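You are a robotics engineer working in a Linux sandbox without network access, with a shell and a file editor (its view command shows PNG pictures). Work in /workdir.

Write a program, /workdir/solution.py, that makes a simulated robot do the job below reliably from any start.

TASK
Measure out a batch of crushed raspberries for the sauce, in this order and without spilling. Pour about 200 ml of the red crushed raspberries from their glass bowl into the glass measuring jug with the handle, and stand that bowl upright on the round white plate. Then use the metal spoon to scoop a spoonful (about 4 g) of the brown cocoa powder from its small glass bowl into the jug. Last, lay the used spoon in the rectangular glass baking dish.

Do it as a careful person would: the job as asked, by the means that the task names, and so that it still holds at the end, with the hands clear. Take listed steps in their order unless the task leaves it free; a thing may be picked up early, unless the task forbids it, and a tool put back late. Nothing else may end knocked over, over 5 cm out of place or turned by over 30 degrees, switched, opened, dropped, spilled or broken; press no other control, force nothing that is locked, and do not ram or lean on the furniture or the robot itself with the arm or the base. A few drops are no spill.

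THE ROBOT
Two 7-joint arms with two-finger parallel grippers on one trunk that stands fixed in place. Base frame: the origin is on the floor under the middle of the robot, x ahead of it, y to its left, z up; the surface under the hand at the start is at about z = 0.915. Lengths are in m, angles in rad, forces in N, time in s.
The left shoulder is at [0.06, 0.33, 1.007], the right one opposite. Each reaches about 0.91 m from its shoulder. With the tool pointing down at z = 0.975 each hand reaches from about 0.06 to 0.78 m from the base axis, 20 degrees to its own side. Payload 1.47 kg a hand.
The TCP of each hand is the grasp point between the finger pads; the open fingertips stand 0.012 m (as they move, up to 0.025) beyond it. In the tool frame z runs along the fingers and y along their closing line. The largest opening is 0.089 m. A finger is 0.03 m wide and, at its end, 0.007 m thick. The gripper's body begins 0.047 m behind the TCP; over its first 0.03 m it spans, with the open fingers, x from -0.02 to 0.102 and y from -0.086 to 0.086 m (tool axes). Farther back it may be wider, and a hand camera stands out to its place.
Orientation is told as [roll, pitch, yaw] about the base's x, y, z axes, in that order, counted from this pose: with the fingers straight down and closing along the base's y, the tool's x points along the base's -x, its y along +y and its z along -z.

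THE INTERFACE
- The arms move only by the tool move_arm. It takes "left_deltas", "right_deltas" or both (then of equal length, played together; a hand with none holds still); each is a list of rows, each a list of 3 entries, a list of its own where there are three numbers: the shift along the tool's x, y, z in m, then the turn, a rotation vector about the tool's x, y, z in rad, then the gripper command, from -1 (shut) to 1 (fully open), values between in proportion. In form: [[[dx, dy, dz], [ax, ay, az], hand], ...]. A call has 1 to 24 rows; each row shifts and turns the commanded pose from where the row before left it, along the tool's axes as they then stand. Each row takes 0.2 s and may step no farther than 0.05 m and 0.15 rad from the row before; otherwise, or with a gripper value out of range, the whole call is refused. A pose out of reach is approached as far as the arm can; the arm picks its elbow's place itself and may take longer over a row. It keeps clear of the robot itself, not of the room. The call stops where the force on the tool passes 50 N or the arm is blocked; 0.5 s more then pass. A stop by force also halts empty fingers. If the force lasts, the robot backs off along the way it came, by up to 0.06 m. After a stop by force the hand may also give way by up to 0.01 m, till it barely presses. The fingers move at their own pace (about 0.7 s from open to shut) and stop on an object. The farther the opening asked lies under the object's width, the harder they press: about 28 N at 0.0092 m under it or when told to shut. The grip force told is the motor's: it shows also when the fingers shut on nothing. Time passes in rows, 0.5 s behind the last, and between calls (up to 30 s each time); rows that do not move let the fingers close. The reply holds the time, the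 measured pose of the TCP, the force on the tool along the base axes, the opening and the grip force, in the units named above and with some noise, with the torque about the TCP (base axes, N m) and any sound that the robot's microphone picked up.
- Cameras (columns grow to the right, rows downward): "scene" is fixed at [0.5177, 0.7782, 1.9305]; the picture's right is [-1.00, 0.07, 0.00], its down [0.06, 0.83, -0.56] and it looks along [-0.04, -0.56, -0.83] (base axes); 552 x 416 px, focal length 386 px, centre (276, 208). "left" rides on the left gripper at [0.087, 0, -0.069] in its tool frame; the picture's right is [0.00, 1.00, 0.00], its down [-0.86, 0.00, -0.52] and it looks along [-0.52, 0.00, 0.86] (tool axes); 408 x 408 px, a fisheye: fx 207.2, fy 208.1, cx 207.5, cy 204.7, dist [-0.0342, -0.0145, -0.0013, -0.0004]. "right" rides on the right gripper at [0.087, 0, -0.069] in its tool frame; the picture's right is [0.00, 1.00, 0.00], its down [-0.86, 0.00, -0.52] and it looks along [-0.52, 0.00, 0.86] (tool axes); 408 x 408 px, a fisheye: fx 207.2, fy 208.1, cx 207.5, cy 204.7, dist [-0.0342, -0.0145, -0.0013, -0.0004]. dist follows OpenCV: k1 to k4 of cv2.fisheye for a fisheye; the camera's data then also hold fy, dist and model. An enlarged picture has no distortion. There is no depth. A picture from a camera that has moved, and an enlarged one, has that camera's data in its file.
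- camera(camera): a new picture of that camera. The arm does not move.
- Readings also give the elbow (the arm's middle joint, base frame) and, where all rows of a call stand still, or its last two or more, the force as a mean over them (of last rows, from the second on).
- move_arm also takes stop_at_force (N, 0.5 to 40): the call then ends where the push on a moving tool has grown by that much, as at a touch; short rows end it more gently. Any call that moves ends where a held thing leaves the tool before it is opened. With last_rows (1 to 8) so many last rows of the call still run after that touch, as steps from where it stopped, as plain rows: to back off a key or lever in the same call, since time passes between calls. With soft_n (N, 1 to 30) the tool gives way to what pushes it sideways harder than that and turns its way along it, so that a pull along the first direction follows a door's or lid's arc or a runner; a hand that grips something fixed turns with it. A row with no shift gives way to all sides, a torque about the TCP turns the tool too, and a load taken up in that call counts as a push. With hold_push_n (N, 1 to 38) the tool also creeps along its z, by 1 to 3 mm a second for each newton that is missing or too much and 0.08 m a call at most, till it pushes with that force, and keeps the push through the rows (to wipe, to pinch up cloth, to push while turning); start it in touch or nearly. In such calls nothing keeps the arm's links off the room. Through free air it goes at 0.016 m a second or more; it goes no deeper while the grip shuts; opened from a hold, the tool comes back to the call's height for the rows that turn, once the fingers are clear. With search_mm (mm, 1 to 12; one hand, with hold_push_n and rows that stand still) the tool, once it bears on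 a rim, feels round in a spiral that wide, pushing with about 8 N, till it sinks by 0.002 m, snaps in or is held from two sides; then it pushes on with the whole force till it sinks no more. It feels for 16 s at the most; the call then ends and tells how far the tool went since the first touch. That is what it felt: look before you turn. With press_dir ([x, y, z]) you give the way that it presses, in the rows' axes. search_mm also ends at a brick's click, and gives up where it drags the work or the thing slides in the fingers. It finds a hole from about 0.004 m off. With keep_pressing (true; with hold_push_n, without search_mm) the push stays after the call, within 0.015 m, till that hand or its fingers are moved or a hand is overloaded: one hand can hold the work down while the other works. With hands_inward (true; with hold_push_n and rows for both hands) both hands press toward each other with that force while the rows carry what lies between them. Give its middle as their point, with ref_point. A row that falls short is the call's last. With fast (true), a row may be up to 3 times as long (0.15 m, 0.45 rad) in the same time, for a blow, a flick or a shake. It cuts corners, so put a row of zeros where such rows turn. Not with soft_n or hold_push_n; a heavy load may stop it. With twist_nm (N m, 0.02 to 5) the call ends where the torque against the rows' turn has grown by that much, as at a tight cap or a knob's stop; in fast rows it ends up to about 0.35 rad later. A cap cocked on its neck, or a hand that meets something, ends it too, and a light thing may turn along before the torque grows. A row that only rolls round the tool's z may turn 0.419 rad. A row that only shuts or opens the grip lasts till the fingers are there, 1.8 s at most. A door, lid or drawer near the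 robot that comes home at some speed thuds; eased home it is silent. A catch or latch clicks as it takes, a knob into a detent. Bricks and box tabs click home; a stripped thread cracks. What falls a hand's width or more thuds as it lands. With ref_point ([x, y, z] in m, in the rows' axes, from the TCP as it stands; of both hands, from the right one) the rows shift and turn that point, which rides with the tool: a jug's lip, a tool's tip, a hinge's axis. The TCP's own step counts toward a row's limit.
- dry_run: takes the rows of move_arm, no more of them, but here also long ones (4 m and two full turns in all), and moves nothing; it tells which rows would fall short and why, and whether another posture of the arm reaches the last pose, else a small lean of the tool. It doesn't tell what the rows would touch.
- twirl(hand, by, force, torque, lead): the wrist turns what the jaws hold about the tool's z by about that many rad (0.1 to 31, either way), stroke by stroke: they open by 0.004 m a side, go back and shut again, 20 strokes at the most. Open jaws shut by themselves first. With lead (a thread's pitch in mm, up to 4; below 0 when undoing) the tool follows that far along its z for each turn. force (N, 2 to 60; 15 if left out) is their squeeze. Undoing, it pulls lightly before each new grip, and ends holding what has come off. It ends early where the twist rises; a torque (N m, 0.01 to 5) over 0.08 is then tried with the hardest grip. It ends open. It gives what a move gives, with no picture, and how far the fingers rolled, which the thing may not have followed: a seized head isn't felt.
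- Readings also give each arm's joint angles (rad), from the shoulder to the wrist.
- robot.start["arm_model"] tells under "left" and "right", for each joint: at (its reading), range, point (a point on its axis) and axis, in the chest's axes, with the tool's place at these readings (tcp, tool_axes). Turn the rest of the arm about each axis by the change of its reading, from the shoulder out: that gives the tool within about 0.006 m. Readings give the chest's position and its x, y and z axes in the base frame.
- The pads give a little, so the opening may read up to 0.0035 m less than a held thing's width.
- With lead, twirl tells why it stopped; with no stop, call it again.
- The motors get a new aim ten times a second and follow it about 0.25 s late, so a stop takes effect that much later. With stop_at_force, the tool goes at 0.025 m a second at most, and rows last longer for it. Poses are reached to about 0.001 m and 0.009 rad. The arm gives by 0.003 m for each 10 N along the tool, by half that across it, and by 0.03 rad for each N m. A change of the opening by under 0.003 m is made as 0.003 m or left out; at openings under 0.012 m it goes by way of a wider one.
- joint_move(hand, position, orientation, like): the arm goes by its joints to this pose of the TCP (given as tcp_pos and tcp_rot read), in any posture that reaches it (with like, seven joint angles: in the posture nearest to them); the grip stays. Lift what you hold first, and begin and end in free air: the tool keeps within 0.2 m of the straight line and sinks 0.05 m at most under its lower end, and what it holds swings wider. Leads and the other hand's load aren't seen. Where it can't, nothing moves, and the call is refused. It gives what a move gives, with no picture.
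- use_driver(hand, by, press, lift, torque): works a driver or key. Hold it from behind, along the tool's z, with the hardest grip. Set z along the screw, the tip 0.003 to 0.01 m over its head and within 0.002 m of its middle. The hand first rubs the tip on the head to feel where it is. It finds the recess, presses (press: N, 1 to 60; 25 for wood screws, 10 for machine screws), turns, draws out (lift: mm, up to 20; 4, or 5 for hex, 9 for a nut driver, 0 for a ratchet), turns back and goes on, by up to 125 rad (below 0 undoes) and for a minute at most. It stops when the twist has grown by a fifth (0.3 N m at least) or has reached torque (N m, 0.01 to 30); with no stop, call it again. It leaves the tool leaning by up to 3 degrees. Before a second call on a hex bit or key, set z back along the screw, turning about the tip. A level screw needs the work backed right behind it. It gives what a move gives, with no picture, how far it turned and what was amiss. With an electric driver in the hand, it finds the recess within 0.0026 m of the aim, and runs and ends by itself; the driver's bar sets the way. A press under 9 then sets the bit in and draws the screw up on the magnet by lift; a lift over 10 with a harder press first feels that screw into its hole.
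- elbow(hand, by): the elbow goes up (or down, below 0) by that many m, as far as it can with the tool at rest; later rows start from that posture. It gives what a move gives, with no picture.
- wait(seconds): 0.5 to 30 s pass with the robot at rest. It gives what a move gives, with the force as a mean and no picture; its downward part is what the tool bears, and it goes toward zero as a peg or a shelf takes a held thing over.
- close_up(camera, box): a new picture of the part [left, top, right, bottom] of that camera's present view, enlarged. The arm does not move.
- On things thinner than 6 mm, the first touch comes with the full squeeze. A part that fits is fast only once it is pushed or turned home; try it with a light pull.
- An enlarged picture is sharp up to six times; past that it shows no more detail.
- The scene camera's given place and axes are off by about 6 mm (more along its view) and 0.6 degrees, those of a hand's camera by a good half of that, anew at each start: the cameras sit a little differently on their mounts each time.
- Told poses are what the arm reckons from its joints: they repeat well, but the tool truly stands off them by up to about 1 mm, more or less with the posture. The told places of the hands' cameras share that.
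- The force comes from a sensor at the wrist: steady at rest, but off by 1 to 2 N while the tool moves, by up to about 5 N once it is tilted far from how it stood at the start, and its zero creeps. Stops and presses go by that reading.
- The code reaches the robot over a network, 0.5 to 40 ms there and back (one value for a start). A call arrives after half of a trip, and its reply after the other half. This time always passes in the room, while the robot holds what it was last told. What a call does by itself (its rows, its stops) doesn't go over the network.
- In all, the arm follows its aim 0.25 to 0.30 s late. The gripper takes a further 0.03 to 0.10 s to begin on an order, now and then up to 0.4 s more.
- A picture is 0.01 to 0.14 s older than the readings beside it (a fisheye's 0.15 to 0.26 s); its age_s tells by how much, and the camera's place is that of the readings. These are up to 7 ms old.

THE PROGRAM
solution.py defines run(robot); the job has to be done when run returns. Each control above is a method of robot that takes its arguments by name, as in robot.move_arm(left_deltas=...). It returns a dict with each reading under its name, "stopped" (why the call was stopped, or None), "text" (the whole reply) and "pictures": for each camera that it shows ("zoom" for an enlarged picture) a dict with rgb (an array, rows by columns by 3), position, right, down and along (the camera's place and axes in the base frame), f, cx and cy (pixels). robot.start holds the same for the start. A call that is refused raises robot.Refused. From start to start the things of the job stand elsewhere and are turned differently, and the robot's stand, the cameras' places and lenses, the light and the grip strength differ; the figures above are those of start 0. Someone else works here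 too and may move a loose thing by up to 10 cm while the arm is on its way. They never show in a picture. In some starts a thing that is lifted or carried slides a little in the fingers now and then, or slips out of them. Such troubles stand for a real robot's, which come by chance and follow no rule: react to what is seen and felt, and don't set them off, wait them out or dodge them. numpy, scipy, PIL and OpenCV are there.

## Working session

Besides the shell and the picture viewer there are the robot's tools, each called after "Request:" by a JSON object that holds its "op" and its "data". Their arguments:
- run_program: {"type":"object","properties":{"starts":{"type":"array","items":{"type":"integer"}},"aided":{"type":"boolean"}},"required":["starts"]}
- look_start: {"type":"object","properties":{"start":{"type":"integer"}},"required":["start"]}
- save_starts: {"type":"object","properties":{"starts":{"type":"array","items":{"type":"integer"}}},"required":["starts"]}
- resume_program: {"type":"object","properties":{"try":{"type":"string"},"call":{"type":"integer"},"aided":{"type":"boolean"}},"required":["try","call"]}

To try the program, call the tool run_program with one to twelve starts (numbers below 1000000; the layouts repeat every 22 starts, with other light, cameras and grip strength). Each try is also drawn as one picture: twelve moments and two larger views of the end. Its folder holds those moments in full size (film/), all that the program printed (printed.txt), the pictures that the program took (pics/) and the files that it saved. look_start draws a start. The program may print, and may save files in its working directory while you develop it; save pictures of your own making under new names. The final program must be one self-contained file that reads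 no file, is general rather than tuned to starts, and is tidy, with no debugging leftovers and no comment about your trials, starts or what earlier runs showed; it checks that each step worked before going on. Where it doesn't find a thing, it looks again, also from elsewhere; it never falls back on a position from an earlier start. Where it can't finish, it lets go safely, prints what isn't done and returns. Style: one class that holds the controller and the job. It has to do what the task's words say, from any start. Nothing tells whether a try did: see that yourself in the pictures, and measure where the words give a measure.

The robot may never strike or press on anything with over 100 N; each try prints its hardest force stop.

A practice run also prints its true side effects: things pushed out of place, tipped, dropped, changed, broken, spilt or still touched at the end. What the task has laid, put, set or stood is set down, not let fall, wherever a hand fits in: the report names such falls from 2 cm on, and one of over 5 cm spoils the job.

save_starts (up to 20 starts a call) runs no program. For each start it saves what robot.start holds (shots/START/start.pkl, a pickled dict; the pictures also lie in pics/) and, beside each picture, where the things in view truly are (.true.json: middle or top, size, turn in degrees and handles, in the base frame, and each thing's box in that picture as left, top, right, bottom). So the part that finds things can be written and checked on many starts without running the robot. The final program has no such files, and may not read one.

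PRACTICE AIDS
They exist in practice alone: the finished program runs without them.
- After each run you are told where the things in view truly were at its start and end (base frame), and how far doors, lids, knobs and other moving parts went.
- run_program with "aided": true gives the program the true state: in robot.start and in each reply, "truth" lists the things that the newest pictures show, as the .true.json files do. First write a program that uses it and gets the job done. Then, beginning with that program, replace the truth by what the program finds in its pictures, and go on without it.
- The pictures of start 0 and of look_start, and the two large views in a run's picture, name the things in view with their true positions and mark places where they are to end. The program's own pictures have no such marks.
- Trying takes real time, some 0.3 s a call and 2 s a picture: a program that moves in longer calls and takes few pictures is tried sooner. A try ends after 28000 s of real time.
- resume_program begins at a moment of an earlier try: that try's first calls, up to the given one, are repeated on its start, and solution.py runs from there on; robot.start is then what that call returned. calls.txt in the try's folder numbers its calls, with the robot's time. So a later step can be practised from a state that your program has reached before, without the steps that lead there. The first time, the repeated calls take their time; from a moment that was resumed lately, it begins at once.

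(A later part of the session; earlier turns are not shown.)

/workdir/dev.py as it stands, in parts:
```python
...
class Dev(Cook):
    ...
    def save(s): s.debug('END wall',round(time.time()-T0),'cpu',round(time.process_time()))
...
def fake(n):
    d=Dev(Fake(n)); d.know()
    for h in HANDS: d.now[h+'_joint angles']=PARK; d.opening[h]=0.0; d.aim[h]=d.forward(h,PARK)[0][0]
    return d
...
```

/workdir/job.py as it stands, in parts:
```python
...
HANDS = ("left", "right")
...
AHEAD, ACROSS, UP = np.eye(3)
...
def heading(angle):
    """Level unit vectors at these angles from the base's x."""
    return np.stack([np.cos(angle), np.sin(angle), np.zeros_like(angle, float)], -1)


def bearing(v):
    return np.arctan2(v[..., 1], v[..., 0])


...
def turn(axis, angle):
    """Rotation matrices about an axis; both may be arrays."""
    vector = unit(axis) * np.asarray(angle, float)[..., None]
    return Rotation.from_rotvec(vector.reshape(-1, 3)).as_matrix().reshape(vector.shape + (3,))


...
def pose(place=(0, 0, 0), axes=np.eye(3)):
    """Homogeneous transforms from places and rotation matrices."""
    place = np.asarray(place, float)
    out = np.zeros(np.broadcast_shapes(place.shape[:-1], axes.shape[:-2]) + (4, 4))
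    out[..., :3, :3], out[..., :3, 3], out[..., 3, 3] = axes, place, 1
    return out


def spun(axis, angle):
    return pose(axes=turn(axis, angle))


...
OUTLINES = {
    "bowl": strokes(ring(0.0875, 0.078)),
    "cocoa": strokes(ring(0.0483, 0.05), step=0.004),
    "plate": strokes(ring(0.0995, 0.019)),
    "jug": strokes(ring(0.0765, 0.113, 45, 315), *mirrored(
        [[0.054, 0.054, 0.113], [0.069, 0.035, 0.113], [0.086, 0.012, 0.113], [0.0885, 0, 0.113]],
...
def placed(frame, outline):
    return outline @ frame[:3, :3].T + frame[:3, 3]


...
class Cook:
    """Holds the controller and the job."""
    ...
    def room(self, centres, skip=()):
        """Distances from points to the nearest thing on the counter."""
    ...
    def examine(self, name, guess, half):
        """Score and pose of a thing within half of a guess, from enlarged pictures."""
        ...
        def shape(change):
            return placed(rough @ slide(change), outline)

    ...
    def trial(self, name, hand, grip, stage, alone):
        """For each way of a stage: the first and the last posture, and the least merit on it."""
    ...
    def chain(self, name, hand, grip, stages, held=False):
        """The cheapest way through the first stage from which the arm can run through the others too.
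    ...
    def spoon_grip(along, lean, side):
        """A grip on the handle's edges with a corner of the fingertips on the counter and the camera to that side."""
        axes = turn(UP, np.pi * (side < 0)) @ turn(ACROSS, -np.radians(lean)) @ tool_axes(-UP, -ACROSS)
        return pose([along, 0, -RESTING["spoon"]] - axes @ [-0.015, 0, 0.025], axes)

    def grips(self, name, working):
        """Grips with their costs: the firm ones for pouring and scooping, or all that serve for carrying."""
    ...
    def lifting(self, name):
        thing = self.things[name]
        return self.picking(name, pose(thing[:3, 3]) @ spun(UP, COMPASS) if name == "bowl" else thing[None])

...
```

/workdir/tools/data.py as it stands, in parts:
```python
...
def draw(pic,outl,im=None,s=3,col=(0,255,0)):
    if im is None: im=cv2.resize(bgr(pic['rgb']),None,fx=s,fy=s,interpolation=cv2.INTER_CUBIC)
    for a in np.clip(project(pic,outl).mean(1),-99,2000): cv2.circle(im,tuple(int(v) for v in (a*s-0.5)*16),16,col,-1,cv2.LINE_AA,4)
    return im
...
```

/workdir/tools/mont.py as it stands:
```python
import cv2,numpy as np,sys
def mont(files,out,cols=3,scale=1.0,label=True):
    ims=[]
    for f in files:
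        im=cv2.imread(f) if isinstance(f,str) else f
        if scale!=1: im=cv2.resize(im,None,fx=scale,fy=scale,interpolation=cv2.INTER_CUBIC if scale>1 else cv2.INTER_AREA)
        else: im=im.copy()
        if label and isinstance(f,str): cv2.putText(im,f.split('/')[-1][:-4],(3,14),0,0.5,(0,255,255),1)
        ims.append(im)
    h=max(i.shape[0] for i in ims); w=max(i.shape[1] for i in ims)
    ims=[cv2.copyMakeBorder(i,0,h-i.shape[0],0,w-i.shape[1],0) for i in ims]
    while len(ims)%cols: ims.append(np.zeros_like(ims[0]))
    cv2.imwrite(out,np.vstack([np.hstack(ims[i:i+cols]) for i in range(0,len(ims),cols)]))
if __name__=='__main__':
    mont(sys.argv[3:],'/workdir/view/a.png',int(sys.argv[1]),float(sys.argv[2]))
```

Request:
{"op": "run_program", "data": {"starts": [1057,1059,1062,1063,1067,1068,1069,1070,1071,1073,1072,1075]}}

```text
start 1057: the program ran to its end; ended at 234 s after 179 calls; force stops 0; side effects: none; picture: runs/051_start1057/film.png
truly, at the start (base frame, m): empty glass bowl middle [0.507, 0.059, 0.955], turned 4.0 degrees; glass measuring jug middle [0.468, -0.173, 0.972], turned -1.0 degrees; side plate middle [0.883, 0.161, 0.925], turned -174.0 degrees; spoon middle [0.644, -0.429, 0.924], turned 126.0 degrees; small bowl of cocoa middle [0.675, -0.16, 0.94], turned -51.0 degrees; glass baking dish middle [0.543, 0.387, 0.941], turned -73.0 degrees
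truly, at the end (base frame, m): empty glass bowl middle [0.862, 0.165, 0.961], turned 50.0 degrees; glass measuring jug middle [0.468, -0.173, 0.972], turned -1.0 degrees; side plate middle [0.883, 0.161, 0.925], turned -174.0 degrees; spoon middle [0.563, 0.342, 0.929], turned 62.0 degrees; small bowl of cocoa middle [0.675, -0.16, 0.94], turned -51.0 degrees; glass baking dish middle [0.543, 0.387, 0.941], turned -73.0 degrees
truly, parts that move: baking drawer slides from 0 (shut) to 390 (open) mm: 0 at the start, 0 to 0 on the way, 0 at the end; work lamp button slides from 0 (shut) to 2 (open) mm: -0 at the start, -0 to -0 on the way, -0 at the end
Done: the jug holds about 198 ml of raspberries and 3.9 g of cocoa.

start 1059: the program ran to its end; ended at 278 s after 226 calls; force stops 0; side effects: none; picture: runs/051_start1059/film.png
truly, at the start (base frame, m): empty glass bowl middle [0.45, 0.15, 0.955], turned 90.0 degrees; glass measuring jug middle [0.43, -0.077, 0.972], turned 90.0 degrees; side plate middle [0.754, 0.044, 0.925], turned -91.0 degrees; spoon middle [0.389, -0.3, 0.924], turned 19.0 degrees; small bowl of cocoa middle [0.582, -0.139, 0.94], turned -165.0 degrees; glass baking dish middle [0.608, 0.399, 0.941], turned -174.0 degrees
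truly, at the end (base frame, m): empty glass bowl middle [0.756, 0.047, 0.961], turned 137.0 degrees; glass measuring jug middle [0.43, -0.077, 0.972], turned 90.0 degrees; side plate middle [0.754, 0.044, 0.925], turned -91.0 degrees; spoon middle [0.607, 0.396, 0.929], turned 20.0 degrees; small bowl of cocoa middle [0.582, -0.139, 0.94], turned -165.0 degrees; glass baking dish middle [0.608, 0.399, 0.941], turned -174.0 degrees
truly, parts that move: work lamp button slides from 0 (shut) to 2 (open) mm: -0 at the start, -0 to -0 on the way, -0 at the end
Done: the jug holds about 199 ml of raspberries and 4.6 g of cocoa.

start 1062: the program ran to its end; ended at 302 s after 219 calls; force stops 0; side effects: none; picture: runs/051_start1062/film.png
truly, at the start (base frame, m): empty glass bowl middle [0.55, 0.05, 0.955], turned 90.0 degrees; glass measuring jug middle [0.53, -0.177, 0.972], turned 90.0 degrees; side plate middle [0.885, -0.006, 0.925], turned -6.0 degrees; spoon middle [0.531, -0.486, 0.924], turned 176.0 degrees; small bowl of cocoa middle [0.701, -0.149, 0.94], turned -2.0 degrees; glass baking dish middle [0.64, 0.285, 0.941], turned -179.0 degrees
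truly, at the end (base frame, m): empty glass bowl middle [0.869, -0.007, 0.961], turned 56.0 degrees; glass measuring jug middle [0.53, -0.177, 0.972], turned 90.0 degrees; side plate middle [0.885, -0.006, 0.925], turned -6.0 degrees; spoon middle [0.647, 0.285, 0.929], turned 32.0 degrees; small bowl of cocoa middle [0.701, -0.151, 0.94], turned -4.0 degrees; glass baking dish middle [0.64, 0.285, 0.941], turned -179.0 degrees
truly, parts that move: baking drawer slides from 0 (shut) to 390 (open) mm: 0 at the start, 0 to 0 on the way, 0 at the end; work lamp button slides from 0 (shut) to 2 (open) mm: -0 at the start, -0 to -0 on the way, -0 at the end; bowl drawer slides from 0 (shut) to 390 (open) mm: 0 at the start, 0 to 0 on the way, 0 at the end
Done: the jug holds about 198 ml of raspberries and 4.8 g of cocoa.

start 1063: the program ran to its end; ended at 614 s after 467 calls; force stops 0; side effects: none; picture: runs/051_start1063/film.png
truly, at the start (base frame, m): empty glass bowl middle [0.418, 0.068, 0.955], turned -175.0 degrees; glass measuring jug middle [0.523, -0.235, 0.972], turned -18.0 degrees; side plate middle [0.875, 0.025, 0.925], turned -174.0 degrees; spoon middle [0.459, -0.475, 0.924], turned 141.0 degrees; small bowl of cocoa middle [0.672, -0.068, 0.94], turned 180.0 degrees; glass baking dish middle [0.55, 0.3, 0.941], turned -180.0 degrees
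truly, at the end (base frame, m): empty glass bowl middle [0.854, 0.014, 0.962], turned -145.0 degrees; glass measuring jug middle [0.523, -0.235, 0.972], turned -18.0 degrees; side plate middle [0.875, 0.025, 0.925], turned -174.0 degrees; spoon middle [0.547, 0.297, 0.929], turned 14.0 degrees; small bowl of cocoa middle [0.672, -0.068, 0.94], turned 180.0 degrees; glass baking dish middle [0.55, 0.3, 0.941], turned -180.0 degrees
truly, parts that move: bowl drawer slides from 0 (shut) to 390 (open) mm: 0 at the start, 0 to 0 on the way, 0 at the end; work lamp button slides from 0 (shut) to 2 (open) mm: -0 at the start, -0 to -0 on the way, -0 at the end; baking drawer slides from 0 (shut) to 390 (open) mm: 0 at the start, 0 to 0 on the way, 0 at the end
Done: the jug holds about 197 ml of raspberries and 4.0 g of cocoa.

start 1067: the program ran to its end; ended at 255 s after 205 calls; force stops 0; side effects: none; picture: runs/051_start1067/film.png
truly, at the start (base frame, m): empty glass bowl middle [0.582, 0.059, 0.955], turned -106.0 degrees; glass measuring jug middle [0.53, -0.177, 0.972], turned 90.0 degrees; side plate middle [0.905, -0.021, 0.925], turned 143.0 degrees; spoon middle [0.591, -0.357, 0.924], turned 173.0 degrees; small bowl of cocoa middle [0.689, -0.204, 0.94], turned -73.0 degrees; glass baking dish middle [0.588, 0.409, 0.941], turned 97.0 degrees
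truly, at the end (base frame, m): empty glass bowl middle [0.888, -0.029, 0.961], turned -81.0 degrees; glass measuring jug middle [0.53, -0.177, 0.972], turned 90.0 degrees; side plate middle [0.905, -0.021, 0.925], turned 142.0 degrees; spoon middle [0.504, -0.311, 0.924], turned 170.0 degrees; small bowl of cocoa middle [0.689, -0.204, 0.94], turned -73.0 degrees; glass baking dish middle [0.588, 0.409, 0.941], turned 97.0 degrees
truly, parts that move: baking drawer slides from 0 (shut) to 390 (open) mm: 0 at the start, 0 to 0 on the way, 0 at the end; bowl drawer slides from 0 (shut) to 390 (open) mm: 0 at the start, 0 to 0 on the way, 0 at the end; work lamp button slides from 0 (shut) to 2 (open) mm: -0 at the start, -0 to -0 on the way, -0 at the end
Stopped: the spoon is out of reach. Not done: adding the cocoa, laying the spoon in the dish.

start 1068: the program ran to its end; ended at 207 s after 159 calls; force stops 0; side effects: none; picture: runs/051_start1068/film.png
truly, at the start (base frame, m): empty glass bowl middle [0.452, 0.086, 0.955], turned 138.0 degrees; glass measuring jug middle [0.417, -0.159, 0.972], turned 6.0 degrees; side plate middle [0.755, 0.05, 0.925], turned -109.0 degrees; spoon middle [0.552, -0.463, 0.924], turned 75.0 degrees; small bowl of cocoa middle [0.605, -0.216, 0.94], turned 95.0 degrees; glass baking dish middle [0.55, 0.402, 0.941], turned 0.0 degrees
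truly, at the end (base frame, m): empty glass bowl middle [0.758, 0.053, 0.961], turned 139.0 degrees; glass measuring jug middle [0.417, -0.159, 0.972], turned 6.0 degrees; side plate middle [0.755, 0.05, 0.925], turned -109.0 degrees; spoon middle [0.5, 0.401, 0.929], turned 44.0 degrees; small bowl of cocoa middle [0.605, -0.216, 0.94], turned 95.0 degrees; glass baking dish middle [0.55, 0.402, 0.941], turned 0.0 degrees
truly, parts that move: work lamp button slides from 0 (shut) to 2 (open) mm: -0 at the start, -0 to -0 on the way, -0 at the end
Done: the jug holds about 197 ml of raspberries and 4.2 g of cocoa.

start 1069: the program ran to its end; ended at 244 s after 185 calls; force stops 0; side effects: none; picture: runs/051_start1069/film.png
truly, at the start (base frame, m): empty glass bowl middle [0.542, 0.082, 0.955], turned 162.0 degrees; glass measuring jug middle [0.487, -0.135, 0.972], turned -179.0 degrees; side plate middle [0.77, 0.09, 0.925], turned 90.0 degrees; spoon middle [0.519, -0.318, 0.924], turned -173.0 degrees; small bowl of cocoa middle [0.68, -0.161, 0.94], turned 30.0 degrees; glass baking dish middle [0.594, 0.373, 0.941], turned -165.0 degrees
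truly, at the end (base frame, m): empty glass bowl middle [0.773, 0.086, 0.961], turned -151.0 degrees; glass measuring jug middle [0.487, -0.135, 0.972], turned -179.0 degrees; side plate middle [0.77, 0.09, 0.925], turned 90.0 degrees; spoon middle [0.582, 0.325, 0.929], turned 30.0 degrees; small bowl of cocoa middle [0.68, -0.161, 0.94], turned 30.0 degrees; glass baking dish middle [0.594, 0.373, 0.941], turned -165.0 degrees
truly, parts that move: bowl drawer slides from 0 (shut) to 390 (open) mm: 0 at the start, 0 to 0 on the way, 0 at the end; baking drawer slides from 0 (shut) to 390 (open) mm: 0 at the start, 0 to 0 on the way, 0 at the end; work lamp button slides from 0 (shut) to 2 (open) mm: -0 at the start, -0 to -0 on the way, -0 at the end
Done: the jug holds about 200 ml of raspberries and 4.0 g of cocoa.

start 1070: the program ran to its end; ended at 237 s after 173 calls; force stops 0; side effects: none; picture: runs/051_start1070/film.png
truly, at the start (base frame, m): empty glass bowl middle [0.55, 0.1, 0.955], turned 90.0 degrees; glass measuring jug middle [0.53, -0.127, 0.972], turned 90.0 degrees; side plate middle [0.873, 0.065, 0.925], turned 106.0 degrees; spoon middle [0.466, -0.412, 0.924], turned 85.0 degrees; small bowl of cocoa middle [0.671, -0.116, 0.94], turned 87.0 degrees; glass baking dish middle [0.603, 0.37, 0.941], turned -7.0 degrees
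truly, at the end (base frame, m): empty glass bowl middle [0.874, 0.055, 0.961], turned 123.0 degrees; glass measuring jug middle [0.53, -0.127, 0.972], turned 90.0 degrees; side plate middle [0.873, 0.065, 0.925], turned 106.0 degrees; spoon middle [0.524, 0.375, 0.929], turned 54.0 degrees; small bowl of cocoa middle [0.671, -0.116, 0.94], turned 87.0 degrees; glass baking dish middle [0.603, 0.37, 0.941], turned -7.0 degrees
truly, parts that move: bowl drawer slides from 0 (shut) to 390 (open) mm: 0 at the start, 0 to 0 on the way, 0 at the end; work lamp button slides from 0 (shut) to 2 (open) mm: -0 at the start, -0 to -0 on the way, -0 at the end; baking drawer slides from 0 (shut) to 390 (open) mm: 0 at the start, 0 to 0 on the way, 0 at the end
Done: the jug holds about 197 ml of raspberries and 3.7 g of cocoa.

start 1071: the program ran to its end; ended at 253 s after 184 calls; force stops 0; side effects: none; picture: runs/051_start1071/film.png
truly, at the start (base frame, m): empty glass bowl middle [0.45, 0.15, 0.955], turned 90.0 degrees; glass measuring jug middle [0.43, -0.077, 0.972], turned 90.0 degrees; side plate middle [0.798, 0.103, 0.925], turned 3.0 degrees; spoon middle [0.48, -0.379, 0.924], turned 108.0 degrees; small bowl of cocoa middle [0.587, -0.072, 0.94], turned -148.0 degrees; glass baking dish middle [0.636, 0.408, 0.941], turned -4.0 degrees
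truly, at the end (base frame, m): empty glass bowl middle [0.803, 0.096, 0.961], turned 155.0 degrees; glass measuring jug middle [0.43, -0.077, 0.972], turned 90.0 degrees; side plate middle [0.798, 0.103, 0.925], turned 3.0 degrees; spoon middle [0.636, 0.41, 0.929], turned -33.0 degrees; small bowl of cocoa middle [0.589, -0.065, 0.94], turned -141.0 degrees; glass baking dish middle [0.636, 0.408, 0.941], turned -4.0 degrees
truly, parts that move: work lamp button slides from 0 (shut) to 2 (open) mm: -0 at the start, -0 to -0 on the way, -0 at the end
Done: the jug holds about 197 ml of raspberries and 3.7 g of cocoa.

start 1073: the program ran to its end; ended at 281 s after 199 calls; force stops 0; side effects: none; picture: runs/051_start1073/film.png
truly, at the start (base frame, m): empty glass bowl middle [0.554, 0.027, 0.955], turned 85.0 degrees; glass measuring jug middle [0.48, -0.227, 0.972], turned 90.0 degrees; side plate middle [0.858, -0.052, 0.925], turned 76.0 degrees; spoon middle [0.464, -0.396, 0.924], turned -161.0 degrees; small bowl of cocoa middle [0.65, -0.23, 0.94], turned 180.0 degrees; glass baking dish middle [0.643, 0.298, 0.941], turned -173.0 degrees
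truly, at the end (base frame, m): empty glass bowl middle [0.841, -0.056, 0.961], turned 101.0 degrees; glass measuring jug middle [0.48, -0.227, 0.972], turned 90.0 degrees; side plate middle [0.858, -0.052, 0.925], turned 76.0 degrees; spoon middle [0.622, 0.271, 0.929], turned 23.0 degrees; small bowl of cocoa middle [0.646, -0.235, 0.94], turned -177.0 degrees; glass baking dish middle [0.643, 0.298, 0.941], turned -173.0 degrees
truly, parts that move: bowl drawer slides from 0 (shut) to 390 (open) mm: 0 at the start, 0 to 0 on the way, 0 at the end; work lamp button slides from 0 (shut) to 2 (open) mm: -0 at the start, -0 to -0 on the way, -0 at the end; baking drawer slides from 0 (shut) to 390 (open) mm: 0 at the start, 0 to 0 on the way, 0 at the end
Done: the jug holds about 191 ml of raspberries and 3.6 g of cocoa.

start 1072: the program ran to its end; ended at 380 s after 276 calls; force stops 0; side effects: none; picture: runs/051_start1072/film.png
truly, at the start (base frame, m): empty glass bowl middle [0.689, 0.143, 0.955], turned -171.0 degrees; glass measuring jug middle [0.48, -0.204, 0.972], turned 95.0 degrees; side plate middle [0.914, 0.146, 0.925], turned 1.0 degrees; spoon middle [0.544, -0.44, 0.924], turned -88.0 degrees; small bowl of cocoa middle [0.505, 0.016, 0.94], turned 153.0 degrees; glass baking dish middle [0.586, 0.447, 0.941], turned -4.0 degrees
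truly, at the end (base frame, m): empty glass bowl middle [0.914, 0.146, 0.961], turned 179.0 degrees; glass measuring jug middle [0.48, -0.204, 0.972], turned 95.0 degrees; side plate middle [0.914, 0.146, 0.925], turned 1.0 degrees; spoon middle [0.585, 0.446, 0.929], turned -34.0 degrees; small bowl of cocoa middle [0.505, 0.017, 0.94], turned 152.0 degrees; glass baking dish middle [0.586, 0.447, 0.941], turned -4.0 degrees
truly, parts that move: bowl drawer slides from 0 (shut) to 390 (open) mm: 0 at the start, 0 to 0 on the way, 0 at the end; baking drawer slides from 0 (shut) to 390 (open) mm: 0 at the start, 0 to 0 on the way, 0 at the end; work lamp button slides from 0 (shut) to 2 (open) mm: -0 at the start, -0 to -0 on the way, -0 at the end
Done: the jug holds about 201 ml of raspberries and 2.9 g of cocoa.

start 1075: the program ran to its end; ended at 269 s after 195 calls; force stops 0; side effects: none; picture: runs/051_start1075/film.png
truly, at the start (base frame, m): empty glass bowl middle [0.61, 0.074, 0.955], turned 7.0 degrees; glass measuring jug middle [0.497, -0.133, 0.972], turned -9.0 degrees; side plate middle [0.897, 0.005, 0.925], turned 165.0 degrees; spoon middle [0.597, -0.384, 0.924], turned 22.0 degrees; small bowl of cocoa middle [0.7, -0.13, 0.94], turned -180.0 degrees; glass baking dish middle [0.618, 0.348, 0.941], turned -8.0 degrees
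truly, at the end (base frame, m): empty glass bowl middle [0.885, 0.014, 0.961], turned 32.0 degrees; glass measuring jug middle [0.497, -0.133, 0.972], turned -9.0 degrees; side plate middle [0.897, 0.005, 0.925], turned 165.0 degrees; spoon middle [0.567, 0.355, 0.929], turned 37.0 degrees; small bowl of cocoa middle [0.7, -0.13, 0.94], turned 179.0 degrees; glass baking dish middle [0.618, 0.348, 0.941], turned -8.0 degrees
truly, parts that move: work lamp button slides from 0 (shut) to 2 (open) mm: -0 at the start, -0 to -0 on the way, -0 at the end
Done: the jug holds about 201 ml of raspberries and 3.4 g of cocoa.
```

View /workdir/runs/051_start1067/film.png

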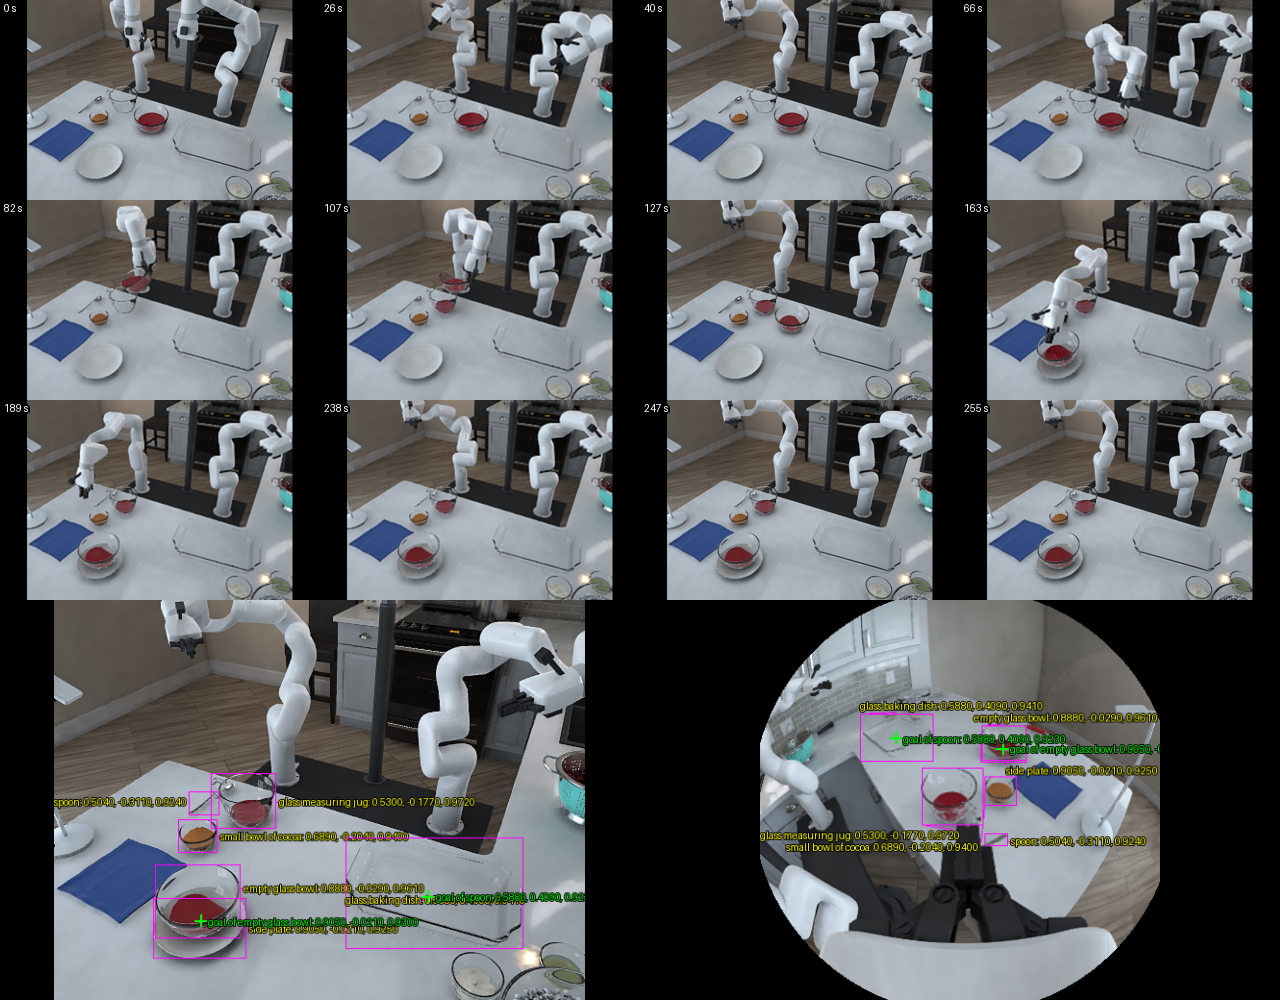

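```bash
cd /workdir; cp job.py old/solution_051.py; rm -rf old/src_051; cp -r src old/src_051; tail -45 runs/051_start1067/calls.txt | tr '\n' ';'; cat tools/t37.py | head -40; cat tools/t75.py
```

```text
161 207.8 s move_arm;162 207.9 s camera;163 211.7 s move_arm;164 213.2 s elbow;165 215.1 s move_arm;166 216.9 s elbow;167 218.3 s move_arm;168 218.3 s camera;169 221.1 s move_arm;170 222.6 s elbow;171 225.3 s move_arm;172 227.0 s elbow;173 228.8 s move_arm;174 229.8 s elbow;175 230.7 s move_arm;176 230.7 s camera;177 233.3 s move_arm;178 234.8 s elbow;179 238.2 s move_arm;180 239.9 s elbow;181 240.8 s move_arm;182 240.8 s camera;183 240.9 s camera;184 243.9 s close_up;185 244.0 s close_up;186 244.0 s close_up;187 244.3 s camera;188 244.3 s camera;189 244.3 s camera;190 247.0 s wait;191 247.0 s camera;192 247.0 s camera;193 247.1 s camera;194 249.7 s wait;195 249.7 s camera;196 249.7 s camera;197 249.7 s camera;198 252.4 s wait;199 252.4 s camera;200 252.4 s camera;201 252.4 s camera;202 255.0 s wait;203 255.0 s camera;204 255.1 s camera;205 255.1 s camera;from data import *
import glob,collections
rng=np.random.default_rng(1)
def state(e,lay=0):
    d=fake(lay); d.now.update(e['state']); o=e['own']
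    d.things=o['things']; d.held=o['held']; d.hand=o['hand']; d.grip=o['grip']; d.aim=o['aim']; d.opening=o['opening']; d.mount[e['cam']]=e['mount']; d.doubt['scene']=0.004
    return d
def confirm(p,name,guess):
    outline=OUTLINES[name]
    standing=lambda c: guess@nudge([*c[:2],0,0,0,c[2]])
    c,sc=fit([p],lambda c:placed(standing(c),outline),[0.005,0.005,0.06*(len(SEARCH[name][1])>1)],blur=0.001)
    px,n=crossing(p,placed(standing(c),outline))
    vis=sample(np.float32(~hidden(p)&(p['rgb'].max(2)>8)),px[None])[0].mean()
    return sc[0]/max(vis,0.5),vis,standing(c)
if __name__=='__main__':
  R=collections.defaultdict(list)
  for run in sorted(glob.glob('/workdir/runs/031*')):
    L=log(run.split('/')[-1]); cnt=collections.Counter()
    for e in L:
        if e['tag'].startswith('ex_') and e['cam']!='scene':
            name=e['tag'][3:]; T=tposes(e['truth']).get(name)
            if T is None or length(e['pic']['position']-T[:3,3])>0.36 or cnt[name]>7: continue
            cnt[name]+=1
            d=state(e); p=d.corrected(e['cam'],e['pic'])
            g=T@nudge([*rng.uniform(-0.008,0.008,2),0,0,0,rng.uniform(-0.06,0.06)]); s,vis,N=confirm(p,name,g)
            err=(np.linalg.inv(T)@N)[:2,3]*1000
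            bad=[]
            for k in range(3):
                g=T@pose(heading(rng.uniform(0,6.3))*rng.uniform(0.03,0.1)); s2,_,N2=confirm(p,name,g)
                bad.append(s2)
            R[name].append((s,vis,abs(err[0]),abs(err[1]),max(bad)))
  for k,v in R.items():
    v=np.array(v); print(k,len(v))
    for i,n in enumerate(('score','vis','ex','ey','bad')): print('  ',n,np.quantile(v[:,i],[0,0.05,0.25,0.5,0.9,1]).round(2))
    print('   worst',v[np.argsort(-np.hypot(v[:,2],v[:,3]))[:4]].round(2).tolist())
from sim import *
rng=np.random.default_rng(int(sys.argv[1]))
def overlap(d,name):
    T=d.things[name]; out=placed(T,OUTLINES[name]).reshape(-1,3)*[1,1,0]+(COUNTER+0.01)*UP
    return d.room(out,(name,)).min()<0.0 or (name!='spoon' and d.room(moved(d.things['spoon'],BALLS['spoon'][:,:3])).min()<0.005)
for n in range(21):
  for name in sys.argv[2:]:
    for k in range(50):
        d=sim(n); sh=heading(rng.uniform(0,6.3))*rng.uniform(0.05,0.1); d.things[name]=pose(sh)@d.things[name]
        if not overlap(d,name): break
    else: continue
    res=[]; t=time.process_time()
    for step in (d.pour,d.stand_bowl,d.add_cocoa,d.lay_spoon):
        r=d.persist(step)
        if r: res.append((step.__name__,r)); break
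    print(n,name,sh[:2].round(3),d.things.get(name,np.eye(4))[:2,3].round(2),' '.join(d.picks),res,d.why,f"shorts {d.shorts} cpu {time.process_time()-t:.0f}",flush=True)
```

```bash
cd /workdir/tools; cat sim.py; cat > t81.py <<'E'
from data import *
d=fake(11)
d.things['spoon']=pose([0.504,-0.311,0.924],turn(UP,np.radians(170)))
d.things['bowl']=pose([0.888,-0.029,0.921])
st=d.lifting('spoon')
for side in (1,-1):
  for lean in (0,20,40,55):
    print(side,lean,end=': ')
    for along in (-0.08,-0.065,-0.048,-0.018,0.007,0.02):
        g=d.spoon_grip(along,lean,side)
        m=[d.trial('spoon',h,g,st,True)[2].max() for h in HANDS]
        print(f"{along}:{max(m)*1000:.0f}",end='  ')
    print(g[:3,2].round(2))
E
python3 t81.py
```

```text
"""Kinematic stand-in: runs the job with perfect vision and my own arm model."""
from data import *
import time
class Sim(Dev):
    verbose=False
    def debug(s,*a):
        if s.verbose: print(*a)
    def setq(s,h,q):
        T=s.forward(h,q)[0][0]; s.now[h+'_joint angles']=q; s.now[h+'_tcp_pos']=T[:3,3]; s.now[h+'_tcp_rot']=Rotation.from_matrix(T[:3,:3]@TOOL_DOWN.T).as_euler('xyz')
    def call(s,c,**a):
        s.calls+=1; s.now['stopped']=None
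        if c=='elbow': h=a['hand']; s.setq(h,s.solve(h,s.tool(h)[None],s.joints(h)[None],30,rise=4)[0][0])
        return s.now
    def follow(s,h,way,speed=0.15,spin=0.6,**o):
        rows=s.rows(h,way,speed,spin); s.calls+=1+len(rows)//24; s.now['clock']+=0.2*len(rows)+0.5
        q=s.joints(h)[None]; stop=None
        if o.get('stop_at_force')==3: rows=rows[:max(1,int(len(rows)*(0.375 if s.held else 0.43)))]; stop='touch'
        for _,g in rows:
            q,miss=s.solve(h,g[None],q,4)
            if miss[0]>0.012: stop='the arm fell short'; s.debug('SHORT',h); s.shorts+=1; break
            s.aim[h]=g
        s.setq(h,q[0]); s.twist=max(s.twist,abs(q[0,2]))
        s.now[h+'_gripper_width']=max(s.opening[h],0.008)
        return stop
    def look(s,n): return True
    def look_round(s): pass
    def look_in_hand(s): pass
    def contents(s,n,c): return [348.] if n=='bowl' else []
    def spoonful(s): s.flip+=1; return 4.0*(s.flip%3>0)
    def bring(s,t,*a):
        r=super().bring(t,*a)
        if t=='jug' and s.held=='spoon': s.picks.append(f'tip{r//24}')
        return r
    def true3(s,k): return ''
    def seek(s,n): pass
    def pick_up(s,name,hand,grip,*a): s.picks.append(f"{name[0]}{hand[0].upper()}"); super().pick_up(name,hand,grip,*a)
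def sim(n,verbose=False):
    f=fake(n); f.__class__=Sim; d=f; d.verbose=verbose; d.calls=0; d.shorts=0; d.flip=False; d.picks=[]; d.twist=0; d.why=''
    d.views=[dict(d.cameras[c],doubt=0.005) for c in CAMERAS]
    for h in HANDS: d.setq(h,PARK)
    return d
if __name__=='__main__':
    v='-v' in sys.argv
    for n in [int(a) for a in sys.argv[1:] if a!='-v']:
        d=sim(n,v); t=time.process_time(); res=[]
        for step in (d.pour,d.stand_bowl,d.add_cocoa,d.lay_spoon):
            r=d.persist(step)
            if r: res.append((step.__name__,r)); break
        print(n,' '.join(d.picks),res,d.why,f"calls {d.calls} clock {d.now['clock']:.0f} shorts {d.shorts} twist {d.twist:.1f} cpu {time.process_time()-t:.0f}",flush=True)
1 0: -0.08:0  -0.065:-13  -0.048:-28  -0.018:-32  0.007:-9  0.02:3  [ 0.  0. -1.]
1 20: -0.08:-4  -0.065:-3  -0.048:-3  -0.018:-27  0.007:-37  0.02:-27  [ 0.34  0.   -0.94]
1 40: -0.08:-1000  -0.065:-1000  -0.048:-4  -0.018:-4  0.007:-26  0.02:-35  [ 0.64  0.   -0.77]
1 55: -0.08:-1000  -0.065:-1000  -0.048:-1000  -0.018:-1000  0.007:-11  0.02:-24  [ 0.82  0.   -0.57]
-1 0: -0.08:26  -0.065:13  -0.048:0  -0.018:-28  0.007:-36  0.02:-25  [ 0.  0. -1.]
-1 20: -0.08:-11  -0.065:-17  -0.048:-30  -0.018:-30  0.007:-7  0.02:6  [-0.34  0.   -0.94]
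-1 40: -0.08:-29  -0.065:-38  -0.048:-33  -0.018:-7  0.007:12  0.02:17  [-0.64  0.   -0.77]
-1 55: -0.08:-38  -0.065:-34  -0.048:-20  -0.018:4  0.007:8  0.02:10  [-0.82  0.   -0.57]
```

```bash
cd /workdir/tools; cat > t82.py <<'E'
from data import *
from multiprocessing import Pool
EXTRA=[(-0.075,0,-1),(-0.075,0,1),(-0.075,20,1),(-0.075,40,1),(0.02,40,-1),(0.02,20,-1),(0.007,55,-1),(-0.018,55,1),(-0.048,20,1),(-0.018,55,-1),(0.02,0,1)]
def one(n):
    rng=np.random.default_rng(n); out=[]
    d=fake(n); S=d.things['spoon']; d.things['bowl']=pose(d.things['plate'][:3,3]+0.006*UP)
    k=0
    while k<40:
        d.things['spoon']=T=pose(heading(rng.uniform(0,6.3))*rng.uniform(0.05,0.1))@S@spun(UP,rng.uniform(-0.15,0.15))
        pts=placed(T,OUTLINES['spoon']).reshape(-1,3)
        if d.room(pts).min()<0.0: continue
        k+=1
        if d.room(pts).min()>0.09: out.append([n,1,1]+[1]*len(EXTRA)); continue
        st=d.lifting('spoon')
        m=lambda g: max(d.trial('spoon',h,g,st,True)[2].max() for h in HANDS)
        base=max(m(g) for _,g in d.grips('spoon',False))
        out.append([n,d.room(pts).min(),base]+[m(d.spoon_grip(*c)) if base<0.015 else 1 for c in EXTRA])
    return out
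if __name__=='__main__':
    with Pool(4) as p: R=np.concatenate(p.map(one,range(21)))
    np.save('/tmp/t82.npy',R)
    print(len(R),'base<5mm',(R[:,2]<0.005).sum(),'<10',(R[:,2]<0.010).sum(),'<15',(R[:,2]<0.015).sum())
    bad=R[R[:,2]<0.012]
    print(EXTRA); print((bad*np.r_[1,[1000]*(bad.shape[1]-1)]).round().clip(-99,99).astype(int))
E
nproc; time OMP_NUM_THREADS=1 python3 t82.py
```

```text
2
840 base<5mm 7 <10 10 <15 12
[(-0.075, 0, -1), (-0.075, 0, 1), (-0.075, 20, 1), (-0.075, 40, 1), (0.02, 40, -1), (0.02, 20, -1), (0.007, 55, -1), (-0.018, 55, 1), (-0.048, 20, 1), (-0.018, 55, -1), (0.02, 0, 1)]
[[ 11  13  10  16  -6 -99 -99 -39  -2 -56 -99 -99 -57 -16]
 [ 11   8  11 -99   6 -99 -99 -39  -7 -42 -99 -99 -42 -40]
 [ 11  17   4  23   1  -2 -99   0  -6  -2 -99   0 -11 -11]
 [ 13  56   7  23 -99 -99 -99  14   1  16 -11 -99   3  -5]
 [ 13  19   3  13 -99 -99 -99 -31 -32 -29 -99 -99 -33 -99]
 [ 13  59   7   4  -6 -99 -11   6  21   2 -11 -99   1  -3]
 [ 13  44   2   4 -99 -99 -99  11  -6  13 -12 -99  -4  -8]
 [ 13  62   4  19 -99 -99 -99  10   9  16 -99 -99  12 -99]
 [ 13  41   0   3 -99 -99 -99   9  -8  11 -99 -99  -6 -99]
 [ 17   4  -8  -4 -14 -11   0  -2  -7 -14 -15 -13 -15  -4]
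 [ 17  17   5   9  -2  -2   5   1  -4  -2  -2  -1 -10  -9]]
real	0m47.893s
user	1m33.749s
sys	0m0.173s
```

```bash
cd /workdir; sed -n 135,162p runs/051_start1067/calls.txt | tr '\n' ';'; ls runs/051_start1067/pics | grep png | tail -32 | tr '\n' ' '; python3 tools/mont.py 3 1.0 runs/051_start1067/pics/18[456]_zoom.png
```

```text
135 177.3 s move_arm;136 178.2 s move_arm;137 179.1 s move_arm;138 179.2 s camera;139 179.2 s camera;140 179.2 s camera;141 186.0 s move_arm;142 186.9 s move_arm;143 187.7 s move_arm;144 187.7 s camera;145 187.8 s close_up;146 187.8 s camera;147 187.8 s close_up;148 189.2 s wait;149 189.2 s close_up;150 189.2 s camera;151 189.3 s close_up;152 190.6 s wait;153 191.7 s move_arm;154 193.3 s move_arm;155 194.2 s move_arm;156 198.2 s move_arm;157 202.4 s move_arm;158 203.9 s elbow;159 205.1 s move_arm;160 206.9 s elbow;161 207.8 s move_arm;162 207.9 s camera;162_right.png 163_scene.png 167_right.png 168_zoom.png 169_right.png 170_zoom.png 173_zoom.png 174_right.png 175_zoom.png 187_left.png 194_right.png 203_left.png 210_right.png 211_scene.png 212_zoom.png 213_zoom.png 214_zoom.png 215_left.png 216_right.png 217_scene.png 219_left.png 220_right.png 221_scene.png 223_left.png 224_right.png 225_scene.png 227_left.png 228_right.png 229_scene.png 231_left.png 232_right.png 233_scene.png [ WARN:0@0.007] global loadsave.cpp:275 findDecoder imread_('runs/051_start1067/pics/18[456]_zoom.png'): can't open/read file: check file path/integrity
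Traceback (most recent call last):
  File "/workdir/tools/mont.py", line 15, in <module>
    mont(sys.argv[3:],'/workdir/view/a.png',int(sys.argv[1]),float(sys.argv[2]))
    ~~~~^^^^^^^^^^^^^^^^^^^^^^^^^^^^^^^^^^^^^^^^^^^^^^^^^^^^^^^^^^^^^^^^^^^^^^^^
  File "/workdir/tools/mont.py", line 7, in mont
    else: im=im.copy()
             ^^^^^^^
AttributeError: 'NoneType' object has no attribute 'copy'
```

View /workdir/view/a.png

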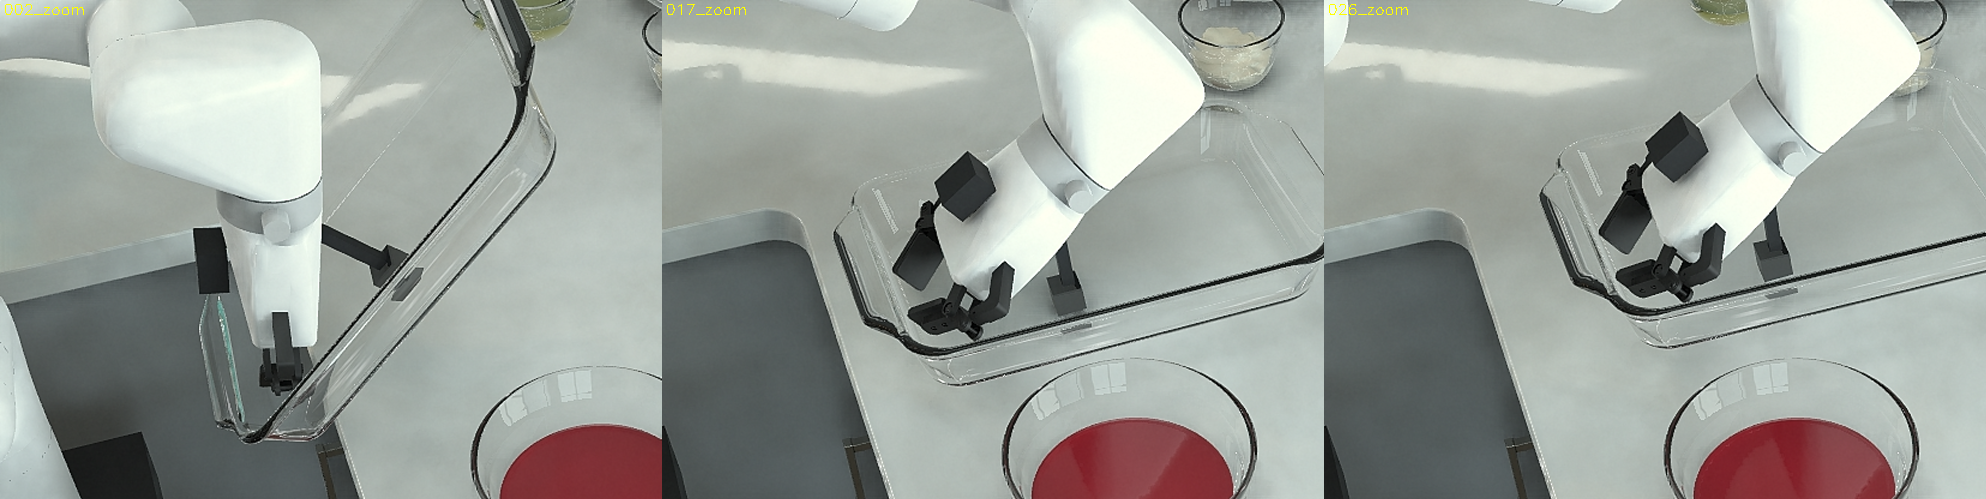

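```bash
cd /workdir/tools; cat > t83.py <<'E'
from data import *
def load(run,n):
    p=json.load(open(f'/workdir/runs/{run}/pics/{n}.json')); p['rgb']=cv2.imread(f'/workdir/runs/{run}/pics/{n}.png')[...,::-1].copy()
    for k in('position','right','down','along'): p[k]=np.array(p[k])
    return p
if __name__=='__main__':
    R='051_start1067'
    d=fake(11); d.things['bowl']=pose([0.888,-0.029,0.921]); true=pose([0.504,-0.311,0.924],turn(UP,np.radians(170)))
    P=[dict(load(R,n),doubt=0.005) for n in('212_zoom','213_zoom','214_zoom')]
    print(list(P[0]))
    it=iter(P); d.enlarged=lambda *a: next(it)
    sc,T=Cook.examine(d,'spoon',true,0.025); print(sc,T[:3,3],np.degrees(bearing(T[:3,0])))
    mont([draw(p,placed(T,OUTLINES['spoon']),s=1) for p in P],'/workdir/view/a.png',3,1.0)
    for T2 in (true,T):
        d.things['spoon']=T2; st=d.lifting('spoon')
        print([round(1000*d.trial('spoon','right',g,st,True)[2].max()) for _,g in d.grips('spoon',False)])
        print([d.chain('spoon','right',g,[st]) is not None for _,g in d.grips('spoon',False)])
E
python3 t83.py
```

```text
['position', 'right', 'down', 'along', 'f', 'cx', 'cy', 'age_s', 'rgb', 'doubt']
0.4636367797851562 [ 0.5026 -0.3092  0.924 ] 168.06854844578683
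[-4, -27, -7, -30, -4, 12, 0, -9]
[False, False, False, False, False, True, False, False]
[-2, -27, -7, -31, -1, 11, 0, -9]
[False, False, False, False, False, True, False, False]
```

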